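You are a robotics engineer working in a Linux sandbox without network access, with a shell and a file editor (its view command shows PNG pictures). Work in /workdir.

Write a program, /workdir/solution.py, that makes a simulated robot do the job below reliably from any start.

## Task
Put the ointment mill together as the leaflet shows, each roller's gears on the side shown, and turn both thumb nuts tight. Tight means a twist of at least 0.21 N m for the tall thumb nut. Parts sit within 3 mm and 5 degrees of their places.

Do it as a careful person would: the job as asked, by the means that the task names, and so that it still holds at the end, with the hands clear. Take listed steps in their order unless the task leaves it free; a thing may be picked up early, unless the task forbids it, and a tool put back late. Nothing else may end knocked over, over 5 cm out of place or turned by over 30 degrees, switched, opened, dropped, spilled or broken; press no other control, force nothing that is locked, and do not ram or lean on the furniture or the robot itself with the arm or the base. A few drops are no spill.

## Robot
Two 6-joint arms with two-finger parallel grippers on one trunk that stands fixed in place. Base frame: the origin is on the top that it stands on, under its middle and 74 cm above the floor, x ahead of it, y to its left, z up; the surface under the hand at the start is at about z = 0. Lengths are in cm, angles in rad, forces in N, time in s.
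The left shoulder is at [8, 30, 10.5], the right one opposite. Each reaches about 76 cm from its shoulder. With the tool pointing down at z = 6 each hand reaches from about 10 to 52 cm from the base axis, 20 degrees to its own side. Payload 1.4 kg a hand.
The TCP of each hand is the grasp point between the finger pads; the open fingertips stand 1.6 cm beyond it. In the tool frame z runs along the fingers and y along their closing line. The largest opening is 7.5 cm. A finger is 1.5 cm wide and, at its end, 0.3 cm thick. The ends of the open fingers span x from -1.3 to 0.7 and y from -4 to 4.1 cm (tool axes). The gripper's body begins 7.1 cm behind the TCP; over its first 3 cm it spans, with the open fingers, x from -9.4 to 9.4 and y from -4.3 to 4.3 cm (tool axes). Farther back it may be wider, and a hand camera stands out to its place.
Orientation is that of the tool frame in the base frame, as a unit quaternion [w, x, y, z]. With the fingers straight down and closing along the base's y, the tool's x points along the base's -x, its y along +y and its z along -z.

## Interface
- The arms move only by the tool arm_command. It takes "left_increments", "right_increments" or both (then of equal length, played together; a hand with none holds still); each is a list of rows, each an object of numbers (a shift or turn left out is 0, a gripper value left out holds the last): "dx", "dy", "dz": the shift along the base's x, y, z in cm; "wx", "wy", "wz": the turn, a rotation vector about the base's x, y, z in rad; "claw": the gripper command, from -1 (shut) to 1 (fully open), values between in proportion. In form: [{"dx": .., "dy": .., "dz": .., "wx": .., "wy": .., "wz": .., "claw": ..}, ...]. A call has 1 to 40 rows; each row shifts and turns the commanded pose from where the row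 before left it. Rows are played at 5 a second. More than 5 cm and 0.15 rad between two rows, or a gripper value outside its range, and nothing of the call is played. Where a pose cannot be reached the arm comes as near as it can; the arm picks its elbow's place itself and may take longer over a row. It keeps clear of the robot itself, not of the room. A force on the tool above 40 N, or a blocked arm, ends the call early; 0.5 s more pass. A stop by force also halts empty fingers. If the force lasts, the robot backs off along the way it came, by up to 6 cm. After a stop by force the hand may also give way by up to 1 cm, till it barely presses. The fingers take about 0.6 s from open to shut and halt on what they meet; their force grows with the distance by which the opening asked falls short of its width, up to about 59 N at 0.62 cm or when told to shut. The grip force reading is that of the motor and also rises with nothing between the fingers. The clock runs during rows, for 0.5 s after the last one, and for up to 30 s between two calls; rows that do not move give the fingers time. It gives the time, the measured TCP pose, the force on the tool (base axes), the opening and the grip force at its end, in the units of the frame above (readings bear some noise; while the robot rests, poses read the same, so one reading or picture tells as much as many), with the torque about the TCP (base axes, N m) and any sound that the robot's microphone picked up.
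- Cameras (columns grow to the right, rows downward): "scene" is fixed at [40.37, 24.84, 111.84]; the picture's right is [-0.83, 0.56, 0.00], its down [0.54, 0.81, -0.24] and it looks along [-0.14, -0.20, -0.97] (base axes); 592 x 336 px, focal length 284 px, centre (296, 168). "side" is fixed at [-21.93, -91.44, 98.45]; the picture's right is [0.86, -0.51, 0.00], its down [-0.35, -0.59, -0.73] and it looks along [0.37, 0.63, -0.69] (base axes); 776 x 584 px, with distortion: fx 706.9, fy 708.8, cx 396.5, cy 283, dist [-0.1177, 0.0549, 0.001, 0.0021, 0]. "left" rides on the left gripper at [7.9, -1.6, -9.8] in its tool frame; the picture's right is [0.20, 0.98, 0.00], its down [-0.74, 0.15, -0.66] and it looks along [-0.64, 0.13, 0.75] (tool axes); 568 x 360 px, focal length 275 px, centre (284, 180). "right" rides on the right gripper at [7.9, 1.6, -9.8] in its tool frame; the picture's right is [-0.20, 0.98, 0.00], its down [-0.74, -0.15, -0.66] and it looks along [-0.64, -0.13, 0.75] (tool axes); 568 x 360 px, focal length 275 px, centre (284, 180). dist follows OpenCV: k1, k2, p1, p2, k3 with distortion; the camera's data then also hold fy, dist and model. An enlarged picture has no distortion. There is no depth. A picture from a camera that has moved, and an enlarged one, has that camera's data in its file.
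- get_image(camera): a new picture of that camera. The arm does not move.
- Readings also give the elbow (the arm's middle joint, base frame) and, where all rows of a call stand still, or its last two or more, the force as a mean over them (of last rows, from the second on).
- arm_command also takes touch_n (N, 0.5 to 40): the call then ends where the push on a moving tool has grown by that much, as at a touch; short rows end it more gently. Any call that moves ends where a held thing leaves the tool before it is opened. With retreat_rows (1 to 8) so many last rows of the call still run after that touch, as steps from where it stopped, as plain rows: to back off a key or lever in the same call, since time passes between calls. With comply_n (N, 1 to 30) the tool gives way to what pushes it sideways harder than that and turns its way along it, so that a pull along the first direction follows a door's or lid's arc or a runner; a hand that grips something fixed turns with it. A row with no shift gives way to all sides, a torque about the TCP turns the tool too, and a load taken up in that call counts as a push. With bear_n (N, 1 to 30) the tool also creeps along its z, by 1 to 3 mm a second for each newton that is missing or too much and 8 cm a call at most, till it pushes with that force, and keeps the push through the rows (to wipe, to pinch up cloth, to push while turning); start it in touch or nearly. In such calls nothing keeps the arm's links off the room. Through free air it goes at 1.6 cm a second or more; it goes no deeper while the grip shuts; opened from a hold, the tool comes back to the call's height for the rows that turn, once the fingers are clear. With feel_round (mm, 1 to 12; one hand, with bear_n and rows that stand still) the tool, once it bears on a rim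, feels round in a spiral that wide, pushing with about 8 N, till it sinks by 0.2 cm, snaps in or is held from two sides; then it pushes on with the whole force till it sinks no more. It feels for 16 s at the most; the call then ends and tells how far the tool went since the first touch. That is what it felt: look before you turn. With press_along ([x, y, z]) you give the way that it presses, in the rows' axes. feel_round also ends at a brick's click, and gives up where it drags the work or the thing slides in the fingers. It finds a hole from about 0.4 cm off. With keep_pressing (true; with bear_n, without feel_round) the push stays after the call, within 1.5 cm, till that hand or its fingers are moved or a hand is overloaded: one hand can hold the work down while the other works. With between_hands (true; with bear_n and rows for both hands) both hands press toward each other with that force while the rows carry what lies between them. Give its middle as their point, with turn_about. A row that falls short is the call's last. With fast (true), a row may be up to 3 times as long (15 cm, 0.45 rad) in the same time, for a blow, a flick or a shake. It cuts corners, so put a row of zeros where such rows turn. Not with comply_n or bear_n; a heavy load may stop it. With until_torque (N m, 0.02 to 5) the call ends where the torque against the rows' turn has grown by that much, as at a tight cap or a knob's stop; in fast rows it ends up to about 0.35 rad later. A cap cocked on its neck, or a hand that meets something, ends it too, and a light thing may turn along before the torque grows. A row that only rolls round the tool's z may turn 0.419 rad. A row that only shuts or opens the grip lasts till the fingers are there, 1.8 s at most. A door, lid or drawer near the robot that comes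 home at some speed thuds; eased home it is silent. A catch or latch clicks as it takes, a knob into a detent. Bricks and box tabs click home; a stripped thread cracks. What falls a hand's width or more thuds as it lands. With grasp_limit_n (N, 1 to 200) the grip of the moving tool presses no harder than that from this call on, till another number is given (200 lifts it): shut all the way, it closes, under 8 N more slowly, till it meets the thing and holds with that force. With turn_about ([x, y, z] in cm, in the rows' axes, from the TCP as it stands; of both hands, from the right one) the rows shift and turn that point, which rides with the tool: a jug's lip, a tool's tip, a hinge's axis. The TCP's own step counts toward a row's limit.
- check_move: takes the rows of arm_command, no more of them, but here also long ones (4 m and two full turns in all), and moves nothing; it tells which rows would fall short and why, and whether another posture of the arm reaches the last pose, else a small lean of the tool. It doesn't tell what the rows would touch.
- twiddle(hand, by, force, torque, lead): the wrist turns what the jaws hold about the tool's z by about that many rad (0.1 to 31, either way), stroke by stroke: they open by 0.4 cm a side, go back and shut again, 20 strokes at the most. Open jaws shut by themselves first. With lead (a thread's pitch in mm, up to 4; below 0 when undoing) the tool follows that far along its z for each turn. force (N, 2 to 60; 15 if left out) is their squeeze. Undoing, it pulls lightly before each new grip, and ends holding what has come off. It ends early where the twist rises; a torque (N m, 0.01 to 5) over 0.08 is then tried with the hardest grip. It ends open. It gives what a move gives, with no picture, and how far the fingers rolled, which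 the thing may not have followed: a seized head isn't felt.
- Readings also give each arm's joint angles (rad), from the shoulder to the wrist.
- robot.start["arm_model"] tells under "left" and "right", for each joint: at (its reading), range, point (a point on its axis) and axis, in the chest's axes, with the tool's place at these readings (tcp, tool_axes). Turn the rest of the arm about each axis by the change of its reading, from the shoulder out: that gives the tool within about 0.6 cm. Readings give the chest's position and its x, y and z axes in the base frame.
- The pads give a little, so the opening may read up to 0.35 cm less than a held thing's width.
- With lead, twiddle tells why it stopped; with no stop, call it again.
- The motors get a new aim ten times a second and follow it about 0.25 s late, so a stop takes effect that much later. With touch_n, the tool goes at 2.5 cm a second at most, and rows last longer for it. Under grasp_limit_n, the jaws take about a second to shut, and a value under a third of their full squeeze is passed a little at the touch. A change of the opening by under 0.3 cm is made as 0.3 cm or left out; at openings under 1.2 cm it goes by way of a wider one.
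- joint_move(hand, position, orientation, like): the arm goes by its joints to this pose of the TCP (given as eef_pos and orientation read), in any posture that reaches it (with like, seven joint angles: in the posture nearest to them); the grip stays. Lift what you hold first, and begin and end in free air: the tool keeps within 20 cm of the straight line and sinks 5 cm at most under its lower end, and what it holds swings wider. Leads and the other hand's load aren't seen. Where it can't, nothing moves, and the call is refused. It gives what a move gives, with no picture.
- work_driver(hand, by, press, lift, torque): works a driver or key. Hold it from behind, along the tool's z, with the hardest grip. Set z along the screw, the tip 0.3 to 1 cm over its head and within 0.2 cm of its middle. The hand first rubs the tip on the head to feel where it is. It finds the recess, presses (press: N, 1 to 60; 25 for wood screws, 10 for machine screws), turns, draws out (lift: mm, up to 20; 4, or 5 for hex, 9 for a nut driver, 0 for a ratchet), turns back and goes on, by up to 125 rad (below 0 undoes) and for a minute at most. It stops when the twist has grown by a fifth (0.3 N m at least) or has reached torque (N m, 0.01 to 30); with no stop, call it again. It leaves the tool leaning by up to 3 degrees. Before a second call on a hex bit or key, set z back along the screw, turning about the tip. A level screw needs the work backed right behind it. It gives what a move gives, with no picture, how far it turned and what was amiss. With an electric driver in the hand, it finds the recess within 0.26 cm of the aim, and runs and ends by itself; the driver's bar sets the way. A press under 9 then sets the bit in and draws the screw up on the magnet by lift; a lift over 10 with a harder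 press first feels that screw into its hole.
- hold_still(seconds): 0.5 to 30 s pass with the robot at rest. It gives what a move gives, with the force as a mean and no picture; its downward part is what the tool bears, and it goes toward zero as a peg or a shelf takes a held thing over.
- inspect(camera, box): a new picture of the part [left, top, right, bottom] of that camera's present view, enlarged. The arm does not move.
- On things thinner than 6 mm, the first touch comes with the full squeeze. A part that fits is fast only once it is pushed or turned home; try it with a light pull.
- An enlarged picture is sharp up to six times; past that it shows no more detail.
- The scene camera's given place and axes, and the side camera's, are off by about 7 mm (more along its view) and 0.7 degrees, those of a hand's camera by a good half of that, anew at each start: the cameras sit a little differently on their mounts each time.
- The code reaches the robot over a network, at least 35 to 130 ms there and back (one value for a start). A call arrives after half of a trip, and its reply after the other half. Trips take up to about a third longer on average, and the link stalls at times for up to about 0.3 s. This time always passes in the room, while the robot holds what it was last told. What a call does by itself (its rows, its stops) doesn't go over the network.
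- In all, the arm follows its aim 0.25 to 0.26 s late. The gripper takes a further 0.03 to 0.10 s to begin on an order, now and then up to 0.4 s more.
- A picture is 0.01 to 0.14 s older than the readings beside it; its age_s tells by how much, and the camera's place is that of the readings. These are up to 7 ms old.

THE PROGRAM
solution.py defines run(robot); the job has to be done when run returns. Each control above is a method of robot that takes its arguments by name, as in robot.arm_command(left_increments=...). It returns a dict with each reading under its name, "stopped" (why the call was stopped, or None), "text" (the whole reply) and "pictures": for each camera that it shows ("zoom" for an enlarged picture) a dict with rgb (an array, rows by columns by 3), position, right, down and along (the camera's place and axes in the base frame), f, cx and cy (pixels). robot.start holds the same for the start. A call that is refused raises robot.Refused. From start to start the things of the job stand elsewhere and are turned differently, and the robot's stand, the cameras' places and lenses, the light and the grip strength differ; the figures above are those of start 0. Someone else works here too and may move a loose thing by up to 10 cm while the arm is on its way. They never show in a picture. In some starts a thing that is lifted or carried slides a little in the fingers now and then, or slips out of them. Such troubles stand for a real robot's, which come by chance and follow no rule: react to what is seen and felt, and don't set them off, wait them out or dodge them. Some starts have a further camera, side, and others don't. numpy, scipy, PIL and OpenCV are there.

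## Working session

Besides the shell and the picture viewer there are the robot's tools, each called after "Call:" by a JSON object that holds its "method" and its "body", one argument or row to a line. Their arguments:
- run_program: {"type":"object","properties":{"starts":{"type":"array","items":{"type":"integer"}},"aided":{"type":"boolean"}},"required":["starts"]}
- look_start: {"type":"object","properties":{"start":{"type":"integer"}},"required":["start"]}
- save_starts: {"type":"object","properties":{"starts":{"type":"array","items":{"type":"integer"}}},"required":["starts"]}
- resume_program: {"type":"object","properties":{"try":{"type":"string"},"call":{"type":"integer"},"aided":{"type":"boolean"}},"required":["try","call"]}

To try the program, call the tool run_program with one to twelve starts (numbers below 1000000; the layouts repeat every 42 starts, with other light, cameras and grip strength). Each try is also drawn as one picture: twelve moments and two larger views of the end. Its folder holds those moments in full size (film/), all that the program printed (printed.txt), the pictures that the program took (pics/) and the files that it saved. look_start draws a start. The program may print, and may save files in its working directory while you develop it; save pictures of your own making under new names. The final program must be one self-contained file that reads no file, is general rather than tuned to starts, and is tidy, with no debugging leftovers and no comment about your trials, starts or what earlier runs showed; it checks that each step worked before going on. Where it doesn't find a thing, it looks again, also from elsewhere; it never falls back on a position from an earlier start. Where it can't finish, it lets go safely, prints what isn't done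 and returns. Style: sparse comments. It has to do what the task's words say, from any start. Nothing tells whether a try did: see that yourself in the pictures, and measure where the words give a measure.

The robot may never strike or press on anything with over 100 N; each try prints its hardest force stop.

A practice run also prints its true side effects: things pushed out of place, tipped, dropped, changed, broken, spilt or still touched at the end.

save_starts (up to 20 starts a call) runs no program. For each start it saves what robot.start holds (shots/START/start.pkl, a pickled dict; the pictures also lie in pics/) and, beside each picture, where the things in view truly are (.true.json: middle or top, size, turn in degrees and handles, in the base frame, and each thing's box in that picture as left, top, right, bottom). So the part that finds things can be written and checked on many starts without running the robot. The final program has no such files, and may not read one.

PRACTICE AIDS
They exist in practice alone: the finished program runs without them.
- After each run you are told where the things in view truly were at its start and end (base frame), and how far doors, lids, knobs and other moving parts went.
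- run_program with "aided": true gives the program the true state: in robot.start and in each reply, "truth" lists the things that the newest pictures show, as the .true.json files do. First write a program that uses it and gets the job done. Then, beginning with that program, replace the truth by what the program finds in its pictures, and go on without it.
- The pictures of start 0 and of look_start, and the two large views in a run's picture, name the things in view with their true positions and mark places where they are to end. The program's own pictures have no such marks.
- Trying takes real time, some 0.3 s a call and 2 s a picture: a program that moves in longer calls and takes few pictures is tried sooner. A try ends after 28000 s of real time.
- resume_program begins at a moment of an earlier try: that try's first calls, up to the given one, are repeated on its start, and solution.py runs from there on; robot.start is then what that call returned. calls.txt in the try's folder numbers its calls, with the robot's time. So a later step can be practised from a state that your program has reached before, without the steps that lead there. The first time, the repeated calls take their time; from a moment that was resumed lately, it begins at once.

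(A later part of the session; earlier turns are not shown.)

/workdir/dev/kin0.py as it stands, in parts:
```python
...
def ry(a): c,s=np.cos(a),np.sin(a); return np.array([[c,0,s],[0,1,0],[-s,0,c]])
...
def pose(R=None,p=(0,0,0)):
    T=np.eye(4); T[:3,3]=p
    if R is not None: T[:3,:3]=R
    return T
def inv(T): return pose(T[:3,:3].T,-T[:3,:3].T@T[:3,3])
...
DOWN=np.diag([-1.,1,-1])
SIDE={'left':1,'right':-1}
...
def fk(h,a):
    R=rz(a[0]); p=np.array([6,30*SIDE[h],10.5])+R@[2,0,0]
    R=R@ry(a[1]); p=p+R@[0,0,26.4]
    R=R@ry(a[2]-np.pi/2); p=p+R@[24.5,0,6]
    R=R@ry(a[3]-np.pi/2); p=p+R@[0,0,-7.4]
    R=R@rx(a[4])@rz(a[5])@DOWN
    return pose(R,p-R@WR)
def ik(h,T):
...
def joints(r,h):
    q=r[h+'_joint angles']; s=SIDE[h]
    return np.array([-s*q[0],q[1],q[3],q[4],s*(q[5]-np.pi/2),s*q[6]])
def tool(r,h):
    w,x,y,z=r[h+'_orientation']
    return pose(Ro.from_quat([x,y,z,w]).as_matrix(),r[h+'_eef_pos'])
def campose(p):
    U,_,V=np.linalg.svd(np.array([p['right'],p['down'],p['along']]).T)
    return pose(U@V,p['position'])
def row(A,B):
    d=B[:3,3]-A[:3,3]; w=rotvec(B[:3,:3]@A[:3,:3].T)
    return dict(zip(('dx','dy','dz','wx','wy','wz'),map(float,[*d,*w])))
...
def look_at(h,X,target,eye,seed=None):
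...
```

View /workdir/dev/m.png

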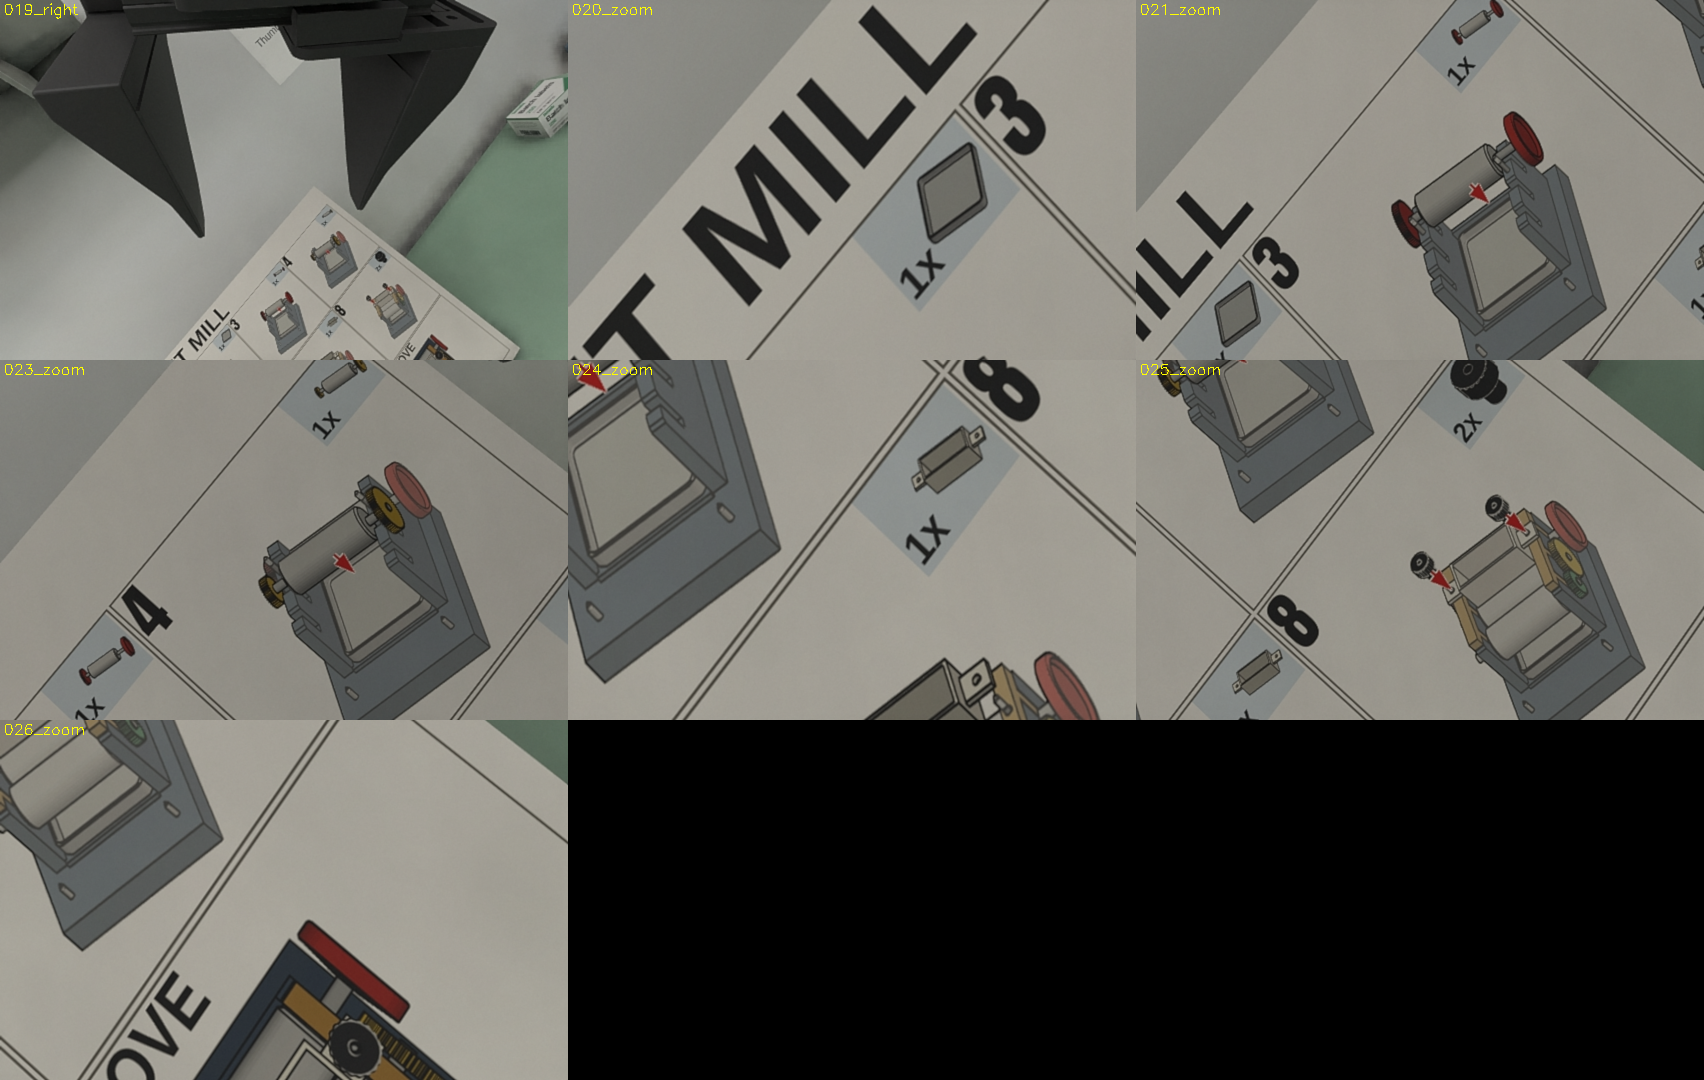

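```bash
cd /workdir; cat > dev/e2.py <<'E'
def run(robot):
    L=open('log.txt','w')
    def log(*a): print(*a,file=L,flush=True)
    h='right'; st={}
    def rep(tag,r):
        T=tool(r,h);G=st['cmd'];st['r']=r
        log(tag,r['clock'],r['stopped'] or '','p',T[:3,3],'e',T[:3,3]-G[:3,3],'dq',np.round(1000*(joints(r,h)-ik(h,G))).astype(int),r[h+'_ft_force'],r[h+'_moment'],*[v for k,v in r.items() if 'reach' in k])
    def jm(T):
        x,y,z,w=Ro.from_matrix(T[:3,:3]).as_quat()
        r=robot.joint_move(hand=h,position=T[:3,3].tolist(),orientation=[w,x,y,z]); st['cmd']=T; rep('jm',r); return r
    def mv(Ts,tag='mv',**k):
        P=[st['cmd']]+Ts
        r=robot.arm_command(**{h+'_increments':[row(A,B) for A,B in zip(P,P[1:])]},**k); st['cmd']=Ts[-1]; rep(tag,r); return r
    sh=lambda d,n=1:[pose(None,np.array(d)*(i+1))@st['cmd'] for i in range(n)]
    A=pose(ry(-.4)@DOWN,[42,-30,18])
    log(jm(A)['text'])
    rep('hold',robot.hold_still(seconds=3))
    mv(sh([0,0,0],10),'zero10')
    mv(sh([0,0,0.001],10),'tiny10')
    mv(sh([0,0,0.01],10),'small10')
    mv(sh([0,0,0],10),'zero10')
    for ax in (2,0,1):
        for s in (1,-1):
            for i in range(8): mv(sh(np.eye(3)[ax]*.1*s),f'{"xyz"[ax]}{s}')
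    jm(A);jm(A)
    for d in ([0,0,1],[0,0,-1],[1,0,0],[-1,0,0],[0,1,0],[0,-1,0]):
        mv(sh(d,4),'4x'+str(d))
    for d in ([0,0,.2],[0,0,-.2],[.2,0,0],[-.2,0,0],[0,.2,0],[0,-.2,0]):
        mv(sh(d,20),'20x'+str(d))
    log(robot.check_move(right_increments=[{'dz':20}])['text'])
E
cat dev/kin0.py dev/e2.py > solution.py
```

```text
(no output)
```

Call:
{"method": "run_program", "body": {
  "starts": [0]
}}

```text
start 0: the program ran to its end; ended at 95 s after 69 calls; force stops 0; side effects: none; picture: runs/007_start0/film.png
truly, at the start (base frame, cm): drip pan middle [16.4, -15.5, 0.9], turned -34.0 degrees; outlet chute middle [37.1, -18.9, 3.3], turned -88.0 degrees; feed hopper middle [23.8, -33.2, 1.9], turned -1.0 degrees; bearing bar middle [20.6, -42.8, 1.8], turned -80.0 degrees; bearing bar middle [47.3, -28.2, 1.8], turned -123.0 degrees; red geared roller middle [33.9, 33.5, 3.9], turned -19.0 degrees; yellow geared roller middle [35.5, 40.9, 3.9], turned -19.0 degrees; green geared roller middle [30.6, 26.7, 3.9], turned -19.0 degrees; tall thumb nut middle [50.8, 27.9, 1.5], turned -26.0 degrees; tall thumb nut middle [61.8, 36.4, 1.5], turned -127.0 degrees; roller draining rack middle [33.9, 36.1, 2.3], turned -19.0 degrees; ointment mill frame middle [30.4, 5.0, 7.2], turned -90.0 degrees; leaflet middle [65.1, 9.1, 13.3], turned -89.0 degrees; batch label box middle [69.9, -53.0, 2.5], turned -102.0 degrees
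truly, at the end (base frame, cm): drip pan middle [16.4, -15.5, 0.9], turned -34.0 degrees; outlet chute middle [37.1, -18.9, 3.3], turned -88.0 degrees; feed hopper middle [23.8, -33.2, 1.9], turned -1.0 degrees; bearing bar middle [20.6, -42.8, 1.8], turned -80.0 degrees; bearing bar middle [47.3, -28.2, 1.8], turned -123.0 degrees; red geared roller middle [33.9, 33.5, 3.9], turned -19.0 degrees; yellow geared roller middle [35.5, 40.9, 3.9], turned -19.0 degrees; green geared roller middle [30.6, 26.7, 3.9], turned -19.0 degrees; tall thumb nut middle [50.8, 27.9, 1.5], turned -26.0 degrees; tall thumb nut middle [61.8, 36.4, 1.5], turned -127.0 degrees; roller draining rack middle [33.9, 36.1, 2.3], turned -19.0 degrees; ointment mill frame middle [30.4, 5.0, 7.2], turned -90.0 degrees; leaflet middle [65.1, 9.1, 13.3], turned -89.0 degrees; batch label box middle [69.9, -53.0, 2.5], turned -102.0 degrees
```

```bash
cd /workdir; cat runs/007_start0/log.txt
```

```text
jm 1.0  p [ 41.39 -29.51  18.82] e [-0.61  0.49  0.82] dq [  7  -8 -26  42  12 -16] [1.7, 1.0, 5.1] [0.09, 0.03, -0.06]
clock: 1.0
left_eef_pos: [39.73, 29.24, 11.31]
left_orientation: [-0.007, -0.003, 1.0, -0.008]
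left_ft_force: [-0.4, 0.1, 0.6]
left_moment: [0.0, -0.03, 0.02]
left_gripper_width: 7.5
left_gripper_force: 0.0
left_joint angles: [0.012, 0.44, 0.0, 1.337, 1.379, 1.555, 0.017]
left_elbow: [19.2, 29.8, 34.39]
right_eef_pos: [41.39, -29.51, 18.82]
right_orientation: [0.195, 0.003, 0.981, 0.009]
right_ft_force: [1.7, 1.0, 5.1]
right_moment: [0.09, 0.03, -0.06]
right_gripper_width: 7.5
right_gripper_force: 0.0
right_joint angles: [0.007, 0.145, 0.0, 1.422, 1.182, 1.559, 0.016]
right_elbow: [11.79, -30.0, 36.59]
chest position: [-0.0, -0.01, 10.49]
chest axes: [[1.0, 0.0, 0.0001], [0.0, 1.0, 0.0], [-0.0001, 0.0, 1.0]]
hold 4.6  p [ 41.73 -29.54  18.68] e [-0.27  0.46  0.68] dq [  5  -8 -17  22  12 -16] [1.0, 1.2, 3.1] [0.12, 0.13, -0.05]
zero10 7.3  p [ 41.73 -29.54  18.68] e [-0.27  0.46  0.68] dq [  5  -8 -17  22  12 -16] [1.2, 0.7, 2.5] [0.07, 0.1, -0.05]
tiny10 10.0  p [ 41.73 -29.54  18.68] e [-0.27  0.46  0.67] dq [  5  -8 -17  21  12 -16] [0.9, 0.6, 2.6] [0.07, 0.11, -0.05]
small10 12.6  p [ 41.74 -29.54  18.68] e [-0.26  0.46  0.57] dq [  5  -9 -12  17  12 -16] [-1.0, 0.7, 1.7] [0.06, 0.07, 0.0]
zero10 15.3  p [ 41.74 -29.54  18.68] e [-0.26  0.46  0.57] dq [  5  -9 -12  17  12 -16] [-0.3, 1.3, 1.1] [0.08, 0.06, -0.02]
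z1 16.1  p [ 41.73 -29.54  18.68] e [-0.27  0.46  0.47] dq [  5 -10  -6  13  12 -16] [-2.0, -0.4, 0.3] [0.13, 0.02, -0.04]
z1 17.0  p [ 41.73 -29.54  18.68] e [-0.27  0.46  0.37] dq [  5 -11  -1   8  12 -16] [-3.1, 1.1, -1.0] [0.05, 0.01, -0.01]
z1 17.8  p [ 41.73 -29.56  18.69] e [-0.27  0.44  0.28] dq [  5 -12   4   4  12 -16] [-3.0, 0.9, -2.3] [0.07, 0.01, -0.05]
z1 18.7  p [ 41.74 -29.55  18.65] e [-0.26  0.45  0.14] dq [  5 -11   9   0  12 -16] [-5.6, 0.6, -3.1] [0.1, 0.01, -0.07]
z1 19.5  p [ 41.75 -29.55  18.63] e [-0.25  0.45  0.02] dq [  5 -12  14  -2  12 -16] [-5.4, 0.0, -4.6] [0.08, -0.06, -0.03]
z1 20.4  p [ 41.74 -29.56  18.62] e [-0.26  0.44 -0.09] dq [  5 -11  17  -6  12 -16] [-6.5, 0.9, -5.2] [0.1, -0.07, 0.02]
z1 21.2  p [ 41.93 -29.55  18.86] e [-0.07  0.45  0.05] dq [  5 -10  13 -11  12 -16] [-6.0, 1.1, -5.9] [0.1, -0.06, -0.03]
z1 22.1  p [ 41.93 -29.55  18.86] e [-0.07  0.45 -0.05] dq [  5 -11  18 -15  12 -16] [-6.1, 0.4, -5.7] [0.07, -0.12, -0.05]
z-1 23.0  p [ 41.9  -29.56  18.85] e [-0.1   0.44  0.04] dq [  5 -10  15  -9  12 -16] [-5.5, 1.1, -4.3] [0.09, -0.08, 0.01]
z-1 23.8  p [ 41.9  -29.62  18.84] e [-0.1   0.38  0.13] dq [  3  -9   9  -6  12 -14] [-5.3, 1.6, -4.4] [0.09, -0.06, -0.04]
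z-1 24.7  p [ 41.9  -29.61  18.84] e [-0.1   0.39  0.23] dq [  3  -9   4  -2  12 -14] [-4.0, 0.8, -1.8] [0.07, -0.03, -0.01]
z-1 25.5  p [ 41.9  -29.61  18.83] e [-0.1   0.39  0.32] dq [  3 -10  -1   2  12 -14] [-1.9, 0.5, -1.2] [0.03, -0.05, -0.05]
z-1 26.4  p [ 41.9  -29.61  18.83] e [-0.1   0.39  0.42] dq [  3  -9  -6   6  12 -14] [-2.0, -0.5, 0.0] [0.08, -0.01, -0.02]
z-1 27.2  p [ 41.9  -29.61  18.83] e [-0.1   0.39  0.52] dq [  3  -8 -11  10  12 -14] [-1.3, 0.9, 1.0] [0.1, 0.05, -0.04]
z-1 28.1  p [ 41.9  -29.61  18.83] e [-0.1   0.39  0.62] dq [  3  -7 -16  15  12 -14] [0.5, 0.5, 2.2] [0.06, 0.04, 0.0]
z-1 28.9  p [ 41.9  -29.61  18.82] e [-0.1   0.39  0.71] dq [  3  -6 -22  19  12 -14] [0.3, 1.0, 3.2] [0.11, 0.05, -0.05]
x1 29.8  p [ 41.87 -29.61  18.77] e [-0.23  0.39  0.66] dq [  3 -10 -16  18  12 -14] [0.4, 1.1, 3.2] [0.09, 0.12, -0.05]
x1 30.6  p [ 41.87 -29.6   18.77] e [-0.33  0.4   0.66] dq [  3 -12 -11  18  12 -14] [-1.4, 0.9, 1.8] [0.08, 0.07, -0.03]
x1 31.5  p [ 41.88 -29.62  18.71] e [-0.42  0.38  0.6 ] dq [  3 -14  -7  17  12 -14] [-1.6, -0.2, 0.2] [0.05, 0.05, -0.06]
x1 32.3  p [ 41.92 -29.6   18.58] e [-0.48  0.4   0.47] dq [  3 -15  -2  16  12 -14] [-3.3, 0.0, -1.0] [0.09, 0.04, -0.02]
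x1 33.2  p [ 41.96 -29.61  18.39] e [-0.54  0.39  0.28] dq [  3 -13   2  15  12 -14] [-3.8, 0.2, -2.1] [0.11, 0.08, -0.03]
x1 34.1  p [ 41.98 -29.61  18.34] e [-0.62  0.39  0.23] dq [  3 -16   7  15  12 -14] [-4.1, 0.6, -1.2] [0.04, 0.06, -0.01]
x1 34.9  p [ 42.03 -29.61  18.13] e [-0.67  0.39  0.02] dq [  3 -13  11  16  12 -14] [-4.7, 0.8, -3.0] [0.05, 0.08, -0.06]
x1 35.8  p [ 42.1  -29.62  17.98] e [-0.7   0.38 -0.13] dq [  3 -11  14  15  12 -14] [-6.3, 0.2, -3.7] [0.05, 0.08, -0.02]
x-1 36.6  p [ 42.1  -29.61  17.98] e [-0.6   0.39 -0.13] dq [  3  -7   9  16  12 -14] [-4.1, 1.0, -2.5] [0.08, 0.08, -0.03]
x-1 37.5  p [ 42.09 -29.6   17.98] e [-0.51  0.4  -0.13] dq [  3  -3   5  17  12 -14] [-2.2, 0.5, -2.0] [0.07, 0.03, -0.04]
x-1 38.3  p [ 42.09 -29.61  17.98] e [-0.41  0.39 -0.13] dq [  3   1   2  15  12 -14] [-0.8, 1.0, -0.4] [0.08, 0.07, -0.03]
x-1 39.2  p [ 42.09 -29.61  17.98] e [-0.31  0.39 -0.13] dq [  3   5  -3  16  12 -14] [0.2, 0.3, 0.0] [0.13, 0.07, -0.01]
x-1 40.0  p [ 42.09 -29.61  17.98] e [-0.21  0.39 -0.13] dq [  3   9  -8  17  12 -14] [1.0, 1.8, 1.1] [0.11, 0.05, -0.04]
x-1 40.9  p [ 42.08 -29.6   17.98] e [-0.12  0.4  -0.13] dq [  3  11 -12  18  12 -14] [3.3, 0.4, 3.6] [0.06, 0.07, -0.06]
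x-1 41.7  p [ 42.07 -29.6   17.98] e [-0.03  0.4  -0.13] dq [  3  15 -16  18  12 -14] [4.3, 0.9, 3.5] [0.05, 0.06, -0.03]
x-1 42.6  p [ 42.07 -29.6   17.98] e [ 0.07  0.4  -0.13] dq [  3  19 -21  19  12 -14] [5.1, 0.1, 2.7] [0.09, 0.08, -0.01]
y1 43.4  p [ 42.07 -29.6   17.98] e [ 0.07  0.3  -0.13] dq [  0  19 -20  19  13 -11] [5.2, 0.5, 3.3] [0.06, 0.07, 0.0]
y1 44.3  p [ 42.05 -29.52  17.97] e [ 0.05  0.28 -0.14] dq [ -1  19 -20  19  14  -9] [5.2, -0.8, 3.3] [0.07, 0.06, 0.0]
y1 45.1  p [ 42.05 -29.52  17.97] e [ 0.05  0.18 -0.14] dq [ -4  19 -20  19  15  -6] [5.1, -0.1, 4.7] [0.08, 0.1, -0.01]
y1 46.0  p [ 42.04 -29.48  17.96] e [ 0.04  0.12 -0.15] dq [ -3  19 -20  19  15  -3] [4.3, -0.8, 2.5] [0.08, 0.05, 0.02]
y1 46.8  p [ 42.04 -29.47  17.96] e [ 0.04  0.03 -0.15] dq [ -6  19 -20  19  17   0] [4.0, 0.2, 3.5] [0.09, 0.06, 0.01]
y1 47.7  p [ 42.02 -29.48  17.94] e [ 0.02 -0.08 -0.17] dq [ -9  19 -18  19  16   2] [5.3, -0.8, 3.0] [0.05, 0.12, 0.05]
y1 48.6  p [ 42.04 -29.42  17.93] e [ 0.04 -0.12 -0.18] dq [-11  19 -18  19  15   5] [5.8, -1.1, 2.5] [0.05, 0.09, 0.08]
y1 49.5  p [ 42.01 -29.3   17.7 ] e [ 0.01 -0.1  -0.41] dq [-8 19 -9 12 13  8] [5.2, -1.1, 3.7] [0.04, 0.1, 0.04]
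y-1 50.3  p [ 42.02 -29.25  17.7 ] e [ 0.02  0.05 -0.41] dq [-4 19 -9 12 12  5] [5.6, -1.1, 3.1] [0.03, 0.07, 0.02]
y-1 51.1  p [ 42.01 -29.26  17.7 ] e [ 0.01  0.14 -0.41] dq [-1 19 -9 12 11  2] [5.5, -1.3, 3.5] [0.05, 0.11, 0.08]
y-1 52.0  p [ 42.02 -29.33  17.7 ] e [ 0.02  0.17 -0.41] dq [ 1 19 -9 12 10  0] [5.6, -0.1, 3.0] [0.06, 0.1, 0.0]
y-1 52.8  p [ 42.02 -29.35  17.7 ] e [ 0.02  0.25 -0.41] dq [ 2 19 -9 12  8 -3] [6.2, 0.0, 2.9] [0.04, 0.08, 0.04]
y-1 53.7  p [ 41.96 -29.43  17.62] e [-0.04  0.27 -0.49] dq [ 3 19 -6 12  7 -6] [6.1, -0.1, 4.1] [0.05, 0.09, -0.01]
y-1 54.5  p [ 42.   -29.44  17.63] e [ 0.    0.36 -0.48] dq [ 6 19 -6 10  6 -9] [6.0, 0.1, 3.2] [0.05, 0.09, 0.0]
y-1 55.4  p [ 42.   -29.44  17.63] e [ 0.    0.46 -0.48] dq [  9  19  -6  10   5 -11] [6.1, 0.8, 3.8] [0.03, 0.11, -0.05]
y-1 56.2  p [ 42.01 -29.51  17.63] e [ 0.01  0.49 -0.48] dq [ 10  19  -7  10   4 -14] [5.1, 0.4, 3.3] [0.04, 0.07, -0.04]
jm 57.1  p [ 42.   -29.6   17.64] e [ 0.    0.4  -0.36] dq [  9  20 -12  15   4 -12] [7.7, 1.4, 3.9] [0.06, 0.06, -0.03]
jm 58.0  p [ 42.   -29.6   17.64] e [ 0.    0.4  -0.36] dq [  9  20 -12  15   4 -12] [6.5, 0.5, 3.9] [0.06, 0.13, -0.04]
4x[0, 0, 1] 59.4  p [ 42.1  -29.63  22.26] e [0.1  0.37 0.26] dq [  7 -27  31 -35   4 -12] [-6.3, 0.6, -5.1] [0.07, -0.1, -0.07]
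4x[0, 0, -1] 60.9  p [ 41.64 -29.65  17.37] e [-0.36  0.35 -0.63] dq [  7  20  -5  26   4 -10] [6.7, 1.0, 3.2] [0.07, 0.11, -0.05]
4x[1, 0, 0] 62.3  p [ 45.78 -29.69  18.06] e [-0.22  0.31  0.06] dq [  5 -21  30 -20   4 -10] [-6.8, 0.8, -5.9] [0.03, -0.07, -0.05]
4x[-1, 0, 0] 63.8  p [ 42.11 -29.66  17.66] e [ 0.11  0.34 -0.34] dq [  7  22 -15  15   4 -10] [6.6, 0.9, 4.4] [0.05, 0.07, -0.03]
4x[0, 1, 0] 65.2  p [ 41.89 -25.99  17.56] e [-0.11  0.01 -0.44] dq [-6 12  0  9 17 18] [2.3, -0.6, 0.3] [0.05, 0.1, 0.11]
4x[0, -1, 0] 66.7  p [ 42.05 -29.83  17.59] e [ 0.05  0.17 -0.41] dq [ 12  20 -10  12 -22 -24] [6.8, 0.9, 3.6] [-0.04, 0.07, -0.1]
20x[0, 0, 0.2] 71.3  p [ 41.95 -30.    22.09] e [-0.05  0.    0.09] dq [  7 -20  26 -24 -16 -10] [-5.6, 1.8, -5.7] [-0.08, -0.09, -0.1]
20x[0, 0, -0.2] 76.0  p [ 42.03 -29.98  17.59] e [ 0.03  0.02 -0.41] dq [  7  23 -15  19 -16 -10] [6.4, 0.4, 4.0] [-0.04, 0.09, -0.06]
20x[0.2, 0, 0] 80.7  p [ 45.79 -29.98  18.06] e [-0.21  0.02  0.06] dq [  5 -21  30 -20 -16 -10] [-7.5, 1.1, -5.1] [-0.04, -0.07, -0.09]
20x[-0.2, 0, 0] 85.3  p [ 42.02 -29.97  17.52] e [ 0.02  0.03 -0.48] dq [  7  20  -8  12 -16 -10] [5.4, 1.3, 3.7] [-0.05, 0.1, -0.08]
20x[0, 0.2, 0] 89.9  p [ 41.86 -26.05  17.52] e [-0.14 -0.05 -0.48] dq [-6 12  2  7 11 13] [1.6, -0.5, 1.2] [0.05, 0.06, 0.1]
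20x[0, -0.2, 0] 94.6  p [ 42.   -29.94  17.54] e [ 0.    0.06 -0.46] dq [  9  18  -8  12 -17 -14] [5.7, 1.3, 2.5] [-0.05, 0.08, -0.11]
right hand would fall short: row 1 (row 1: joint 4 at its end (1 is at the shoulder); short by 11.9 cm and 0.0 rad; no clear posture reaches the last pose from here; it does with the tool turned by [0.0, -0.524, 0.0] rad about the base axes)
```

```bash
cd /workdir; cat > dev/e3.py <<'E'
def run(robot):
    L=open('log.txt','w')
    def log(*a): print(*a,file=L,flush=True)
    h='right'; st={}
    def jm(T):
        x,y,z,w=Ro.from_matrix(T[:3,:3]).as_quat()
        r=robot.joint_move(hand=h,position=T[:3,3].tolist(),orientation=[w,x,y,z]); st['cmd']=T; return r
    def mv(Ts,**k):
        P=[st['cmd']]+Ts
        r=robot.arm_command(**{h+'_increments':[row(A,B) for A,B in zip(P,P[1:])]},**k); st['cmd']=Ts[-1]; return r
    mq=lambda qs:mv([fk(h,q) for q in qs])
    A=pose(ry(-.4)@DOWN,[42,-30,18]); q0=ik(h,A)
    I=lambda v:np.round(1000*np.array(v)).astype(int)
    jm(A); robot.hold_still(seconds=2)
    for j in range(6):
        q=q0.copy(); e=np.eye(6)[j]
        mq([q-.05*e]*5); q=q-.05*e
        out=[];oth=[]
        for i in range(28):
            q=q+.003*e; r=mq([q,q]); out.append(joints(r,h)-q0)
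        out=np.array(out)
        log('joint',j,'cmd -47..34 step 3',I(out[:,j]),'others ptp',I(np.ptp(out,axis=0)))
        out=[]
        for i in range(28):
            q=q-.003*e; r=mq([q,q]); out.append(joints(r,h)-q0)
        out=np.array(out)
        log('     ',j,'cmd 31..-50 step 3',I(out[:,j]),'others ptp',I(np.ptp(out,axis=0)))
    rng=np.random.default_rng(0)
    amp=np.array([.02,.035,-.04,.04,.03,.03])
    for per,n,k in ((1,12,1.3),(2,8,1),(1,24,1.3)):
        for t in range(5):
            mq([q0+rng.normal(0,.03,6).clip(-.04,.04)*s for s in (.5,1,1)]+[q0])
            qs=[q0]
            for i in range(n): qs+= [q0+amp*k*(1-.75*i/n)*(-1)**i*(.6 if i==0 else 1)]*per
            try: r=mq(qs+[q0]*2)
            except robot.Refused as e: 
                r=mv([fk(h,q) for q in qs+[q0]*2],fast=True)
            log('dither',per,n,r['clock'],I(joints(r,h)-q0),tool(r,h)[:3,3]-A[:3,3],r[h+'_ft_force'])
E
cat dev/kin0.py dev/e3.py > solution.py
```

```text
(no output)
```

Call:
{"method": "run_program", "body": {
  "starts": [3],
  "aided": true
}}

```text
start 3: the program ran to its end; ended at 422 s after 384 calls; force stops 0; side effects: none; picture: runs/008_start3/film.png
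truly, at the start (base frame, cm): drip pan middle [23.0, -22.4, 0.9], turned -48.0 degrees; outlet chute middle [48.6, -6.4, 3.3], turned -61.0 degrees; feed hopper middle [28.2, -44.2, 1.9], turned 114.0 degrees; bearing bar middle [42.0, -28.2, 1.8], turned 170.0 degrees; bearing bar middle [58.2, -29.4, 1.8], turned -118.0 degrees; red geared roller middle [37.9, 33.8, 3.9], turned -6.0 degrees; yellow geared roller middle [37.7, 41.4, 3.9], turned -6.0 degrees; green geared roller middle [36.2, 26.4, 3.9], turned -6.0 degrees; tall thumb nut middle [23.1, 23.5, 1.5], turned 34.0 degrees; tall thumb nut middle [57.4, 28.9, 1.5], turned -100.0 degrees; roller draining rack middle [37.2, 36.3, 2.3], turned -6.0 degrees; ointment mill frame middle [30.4, 5.0, 7.2], turned -90.0 degrees; leaflet middle [66.6, 1.9, 13.3], turned -91.0 degrees; batch label box middle [69.9, -53.0, 2.5], turned -102.0 degrees
truly, at the end (base frame, cm): drip pan middle [23.0, -22.4, 0.9], turned -48.0 degrees; outlet chute middle [48.6, -6.4, 3.3], turned -61.0 degrees; feed hopper middle [28.2, -44.2, 1.9], turned 114.0 degrees; bearing bar middle [42.0, -28.2, 1.8], turned 170.0 degrees; bearing bar middle [58.2, -29.4, 1.8], turned -118.0 degrees; red geared roller middle [37.9, 33.8, 3.9], turned -6.0 degrees; yellow geared roller middle [37.7, 41.4, 3.9], turned -6.0 degrees; green geared roller middle [36.2, 26.4, 3.9], turned -6.0 degrees; tall thumb nut middle [23.1, 23.5, 1.5], turned 34.0 degrees; tall thumb nut middle [57.4, 28.9, 1.5], turned -100.0 degrees; roller draining rack middle [37.2, 36.3, 2.3], turned -6.0 degrees; ointment mill frame middle [30.4, 5.0, 7.2], turned -90.0 degrees; leaflet middle [66.6, 1.9, 13.3], turned -91.0 degrees; batch label box middle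 [69.9, -53.0, 2.5], turned -102.0 degrees
```

```bash
cd /workdir; cat runs/008_start3/log.txt
```

```text
joint 0 cmd -47..34 step 3 [-40 -40 -38 -38 -35 -33 -33 -33 -30 -24 -24 -19 -19 -14 -10  -7  -2   2   3   5   7  10  10  14  16  19  24  26] others ptp [66  2  2  3  0  3]
      0 cmd 31..-50 step 3 [ 26  26  26  23  21  21  21  17  16  10   9   5   2   0  -2  -5  -9 -10 -12 -19 -21 -26 -26 -26 -33 -38 -40 -44] others ptp [70  2  0  1  0  5]
joint 1 cmd -47..34 step 3 [-29 -29 -27 -27 -27 -27 -27 -27 -27 -27 -27 -27 -27 -27 -17 -17 -17  -8  -8  -8  -8   1   1   1   9   9   9  18] others ptp [ 5 47  5  7  0  1]
      1 cmd 31..-50 step 3 [ 18  18  16  16  16  16  16  16  16  16  16  16  16  16  16   9   9   2   2   2  -6  -6  -6 -15 -15 -24 -24 -24] others ptp [ 3 42  5  5  1  1]
joint 2 cmd -47..34 step 3 [-34 -34 -34 -34 -34 -34 -34 -34 -34 -29 -27 -27 -27 -20 -19 -19 -10  -5  -5  -5  -1   6   8   8  13  25  25  30] others ptp [ 1  3 64  0  2  1]
      2 cmd 31..-50 step 3 [ 30  30  30  30  30  30  25  25  25  25  15  13   9   9   2   2  -1  -5 -12 -12 -17 -19 -22 -26 -26 -36 -36 -36] others ptp [ 3  2 66  2  1  1]
joint 3 cmd -47..34 step 3 [-30 -33 -33 -33 -33 -32 -32 -32 -32 -32 -32 -32 -32 -23 -21 -21  -9  -9  -9  -9  -9  -2   0   0  10  10  10  12] others ptp [ 2  0 12 45  0  1]
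      3 cmd 31..-50 step 3 [ 10  10  15  15  15  15  14  14  14  14  14  12  12  12  -2  -2  -6  -6  -6  -6 -16 -18 -18 -18 -28 -32 -35 -35] others ptp [ 0  2  0 50  0  1]
joint 4 cmd -47..34 step 3 [-35 -36 -35 -35 -35 -33 -33 -31 -33 -33 -33 -22 -22 -22 -12 -12 -12  -3  -3  -3   5   4   4  14  14  14  23  23] others ptp [ 1  0  0 10 59  1]
      4 cmd 31..-50 step 3 [ 23  23  23  23  21  21  19  19  19  16  16   9   9   9  -2  -3  -3  -3 -14 -14 -14 -24 -24 -24 -24 -35 -36 -36] others ptp [ 3  0  0  3 59  3]
joint 5 cmd -47..34 step 3 [-31 -31 -31 -31 -31 -31 -31 -31 -30 -30 -30 -30 -23 -23 -23 -16 -14 -14  -9  -9  -3  -2   5   5   7  16  16  21] others ptp [ 3  0  0  0  2 52]
      5 cmd 31..-50 step 3 [ 23  21  21  21  21  19  19  19  19  17  17  17  14  10   7  -3  -3  -3  -5  -5 -14 -16 -19 -19 -19 -31 -31 -31] others ptp [ 1  0  0  0  0 54]
dither 1 12 337.3 [-2  1  1  0  0 -3] [ 0.   -0.03 -0.02] [-0.6, 0.5, -0.5]
dither 1 12 342.4 [ 2  1  8 -4 -2 -3] [-0.03  0.06 -0.18] [-0.7, 0.5, -0.8]
dither 1 12 347.3 [ 3  8  2  1 -2  3] [-0.01  0.07 -0.34] [0.1, 0.1, -0.6]
dither 1 12 352.2 [ 3  8 -5  5 -2  0] [ 0.03  0.06 -0.16] [1.6, 0.2, 0.7]
dither 1 12 357.2 [ 0  8 -5  7 -2  2] [-0.01 -0.03 -0.18] [0.8, -0.6, 0.1]
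dither 2 8 362.9 [ 5  6 -6  8 -3 -3] [-0.01  0.12 -0.07] [1.1, 0.2, 1.2]
dither 2 8 368.7 [ 2  2 -3  7 -2 -2] [-0.08  0.08 -0.05] [0.7, -1.3, 0.4]
dither 2 8 374.4 [ 2  6  1  5 -2 -3] [-0.09  0.05 -0.21] [0.6, 0.1, -0.8]
dither 2 8 380.1 [-2  4  6  1 -3 -2] [-0.07 -0.09 -0.28] [1.6, 0.5, 0.0]
dither 2 8 385.8 [ 2  1  9  0 -2 -3] [-0.18  0.02 -0.27] [-1.6, -0.4, -1.9]
dither 1 24 393.1 [ 0 -1  6  1 -2  0] [-0.15 -0.01 -0.17] [-0.5, 0.0, -1.4]
dither 1 24 400.4 [ 2  4  4  3 -3  2] [-0.12  0.02 -0.24] [-0.2, 0.4, -0.1]
dither 1 24 407.8 [ 2  2  4  3 -2 -2] [-0.13  0.03 -0.21] [1.7, -0.7, -0.3]
dither 1 24 415.1 [ 2  2  2  5  0 -2] [-0.13  0.07 -0.2 ] [1.0, 0.2, 0.4]
dither 1 24 422.5 [ 2  4  6  5 -3 -3] [-0.18 -0.01 -0.33] [2.7, 0.1, 2.0]
```

```bash
cd /workdir; cat > dev/e4.py <<'E'
def run(robot):
    t0=time.time()
    D={'truth':robot.start['truth'],'pics':[]}
    st={'r':robot.start}
    X={h:inv(tool(robot.start,h))@campose(robot.start['pictures'][h]) for h in SIDE}
    def jm(h,a):
        T=fk(h,a);x,y,z,w=Ro.from_matrix(T[:3,:3]).as_quat()
        st['r']=robot.joint_move(hand=h,position=T[:3,3].tolist(),orientation=[w,x,y,z])
    def keep(tag,r,k):
        p=dict(r['pictures'][k]); p['rgb']=cv2.imencode('.png',p['rgb'])[1]; p['tag']=tag
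        p['state']={k:v for k,v in st['r'].items() if k not in('pictures','text','truth')}; D['pics'].append(p); return r
    for h in SIDE:
        a=joints(st['r'],h); jm(h,[a[0],0,1.2,1.0,0,0]); jm(h,[2.0*SIDE[h],-.2,1.6,1.0,0,0])
    r=keep('scene',robot.get_image(camera='scene'),'scene'); tr={(t['name'],tuple(t['centre'])):t for t in r['truth']+D['truth']}
    D['truth']=list(tr.values())
    def px(p,P):
        c=(np.array(P)-p['position'])@campose(p)[:3,:3]; x=c[...,:2]/c[...,2:]
        if 'dist' in p:
            r2=(x*x).sum(-1,keepdims=True); x=x*(1+p['dist'][0]*r2+p['dist'][1]*r2*r2)
        return x*p['f']+[p['cx'],p['cy']]
    def zoom(cam,c,k,tag):
        H,W=robot.start['pictures'][cam]['rgb'].shape[:2]; s=np.array([W,H])/k/2
        c=np.clip(c,s,[W,H]-s)
        keep(tag,robot.inspect(camera=cam,box=[float(v) for v in np.round([*(c-s),*(c+s)],1).clip(0,[W,H,W,H])]),'zoom')
    p=robot.start['pictures']['scene']
    G=px(p,np.array([[x,y,0] for x in np.arange(4,73,4) for y in np.arange(-76,77,4)]))
    G=G[(G>0).all(1)&(G<[592,336]).all(1)]
    k=p['position'][2]/p['f']/.13; s=np.array([592,336])/k
    lo=G.min(0)
    for ij in sorted(set(map(tuple,((G-lo)//(s*.96)).astype(int)))):
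        zoom('scene',lo+(np.array(ij)+.5)*s*.96,k,'tile')
    for cam in ('scene','side'):
        p=robot.start['pictures'][cam];H=p['rgb'].shape[0]
        for i,t in enumerate(D['truth']):
            if 'box' in t['name'] or 'tub' in t['name'] or 'geared' in t['name']: continue
            d=np.linalg.norm(t['centre']-p['position']); k=min(6,H/(np.linalg.norm(t['size'])*(.8 if t['name']=='leaflet' else 1)*p['f']/d))
            zoom(cam,px(p,t['centre']),k,(cam,i,t['name']))
    F=[np.array(t['centre']) for t in D['truth'] if 'frame' in t['name']][0]
    rng=np.random.default_rng(1)
    for h in SIDE:
        jm(h,[0,-.2,1.2,1.0,0,0]); n=0
        for t in range(40):
            eye=F+rng.uniform([-18,-18,18],[6,18,28])
            a,c=look_at(h,X[h],F,eye); T=fk(h,a);C=T@X[h]
            v=(inv(C)@[*F,1])[:3]
            if T[2,3]<22 or C[2,3]<24 or abs(v[0]/v[2])>.3 or abs(v[1]/v[2]+.3)>.15 or T[0,3]>42: continue
            try: jm(h,a)
            except robot.Refused as e: continue
            st['r']=robot.hold_still(seconds=1)
            keep(('hand',h),robot.get_image(camera=h),h); n+=1
            if n>=12: break
        jm(h,[0,-.2,1.2,1.0,0,0]);jm(h,[1.0*SIDE[h],.2,1.6,1.2,0,0])
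        for c in (1,.5,0,-.5,-1):
            st['r']=robot.arm_command(**{h+'_increments':[{'claw':c}]*2})
            keep(('claw',h),robot.get_image(camera=h),h)
    pickle.dump(D,open('data.pkl','wb'))
    open('log.txt','w').write(f'{t0} {time.time()}')
E
cat dev/kin0.py dev/e4.py > solution.py; df -h /workdir | tail -1
```

```text
/dev/vda        252G  1.7G   80G   3% /
```

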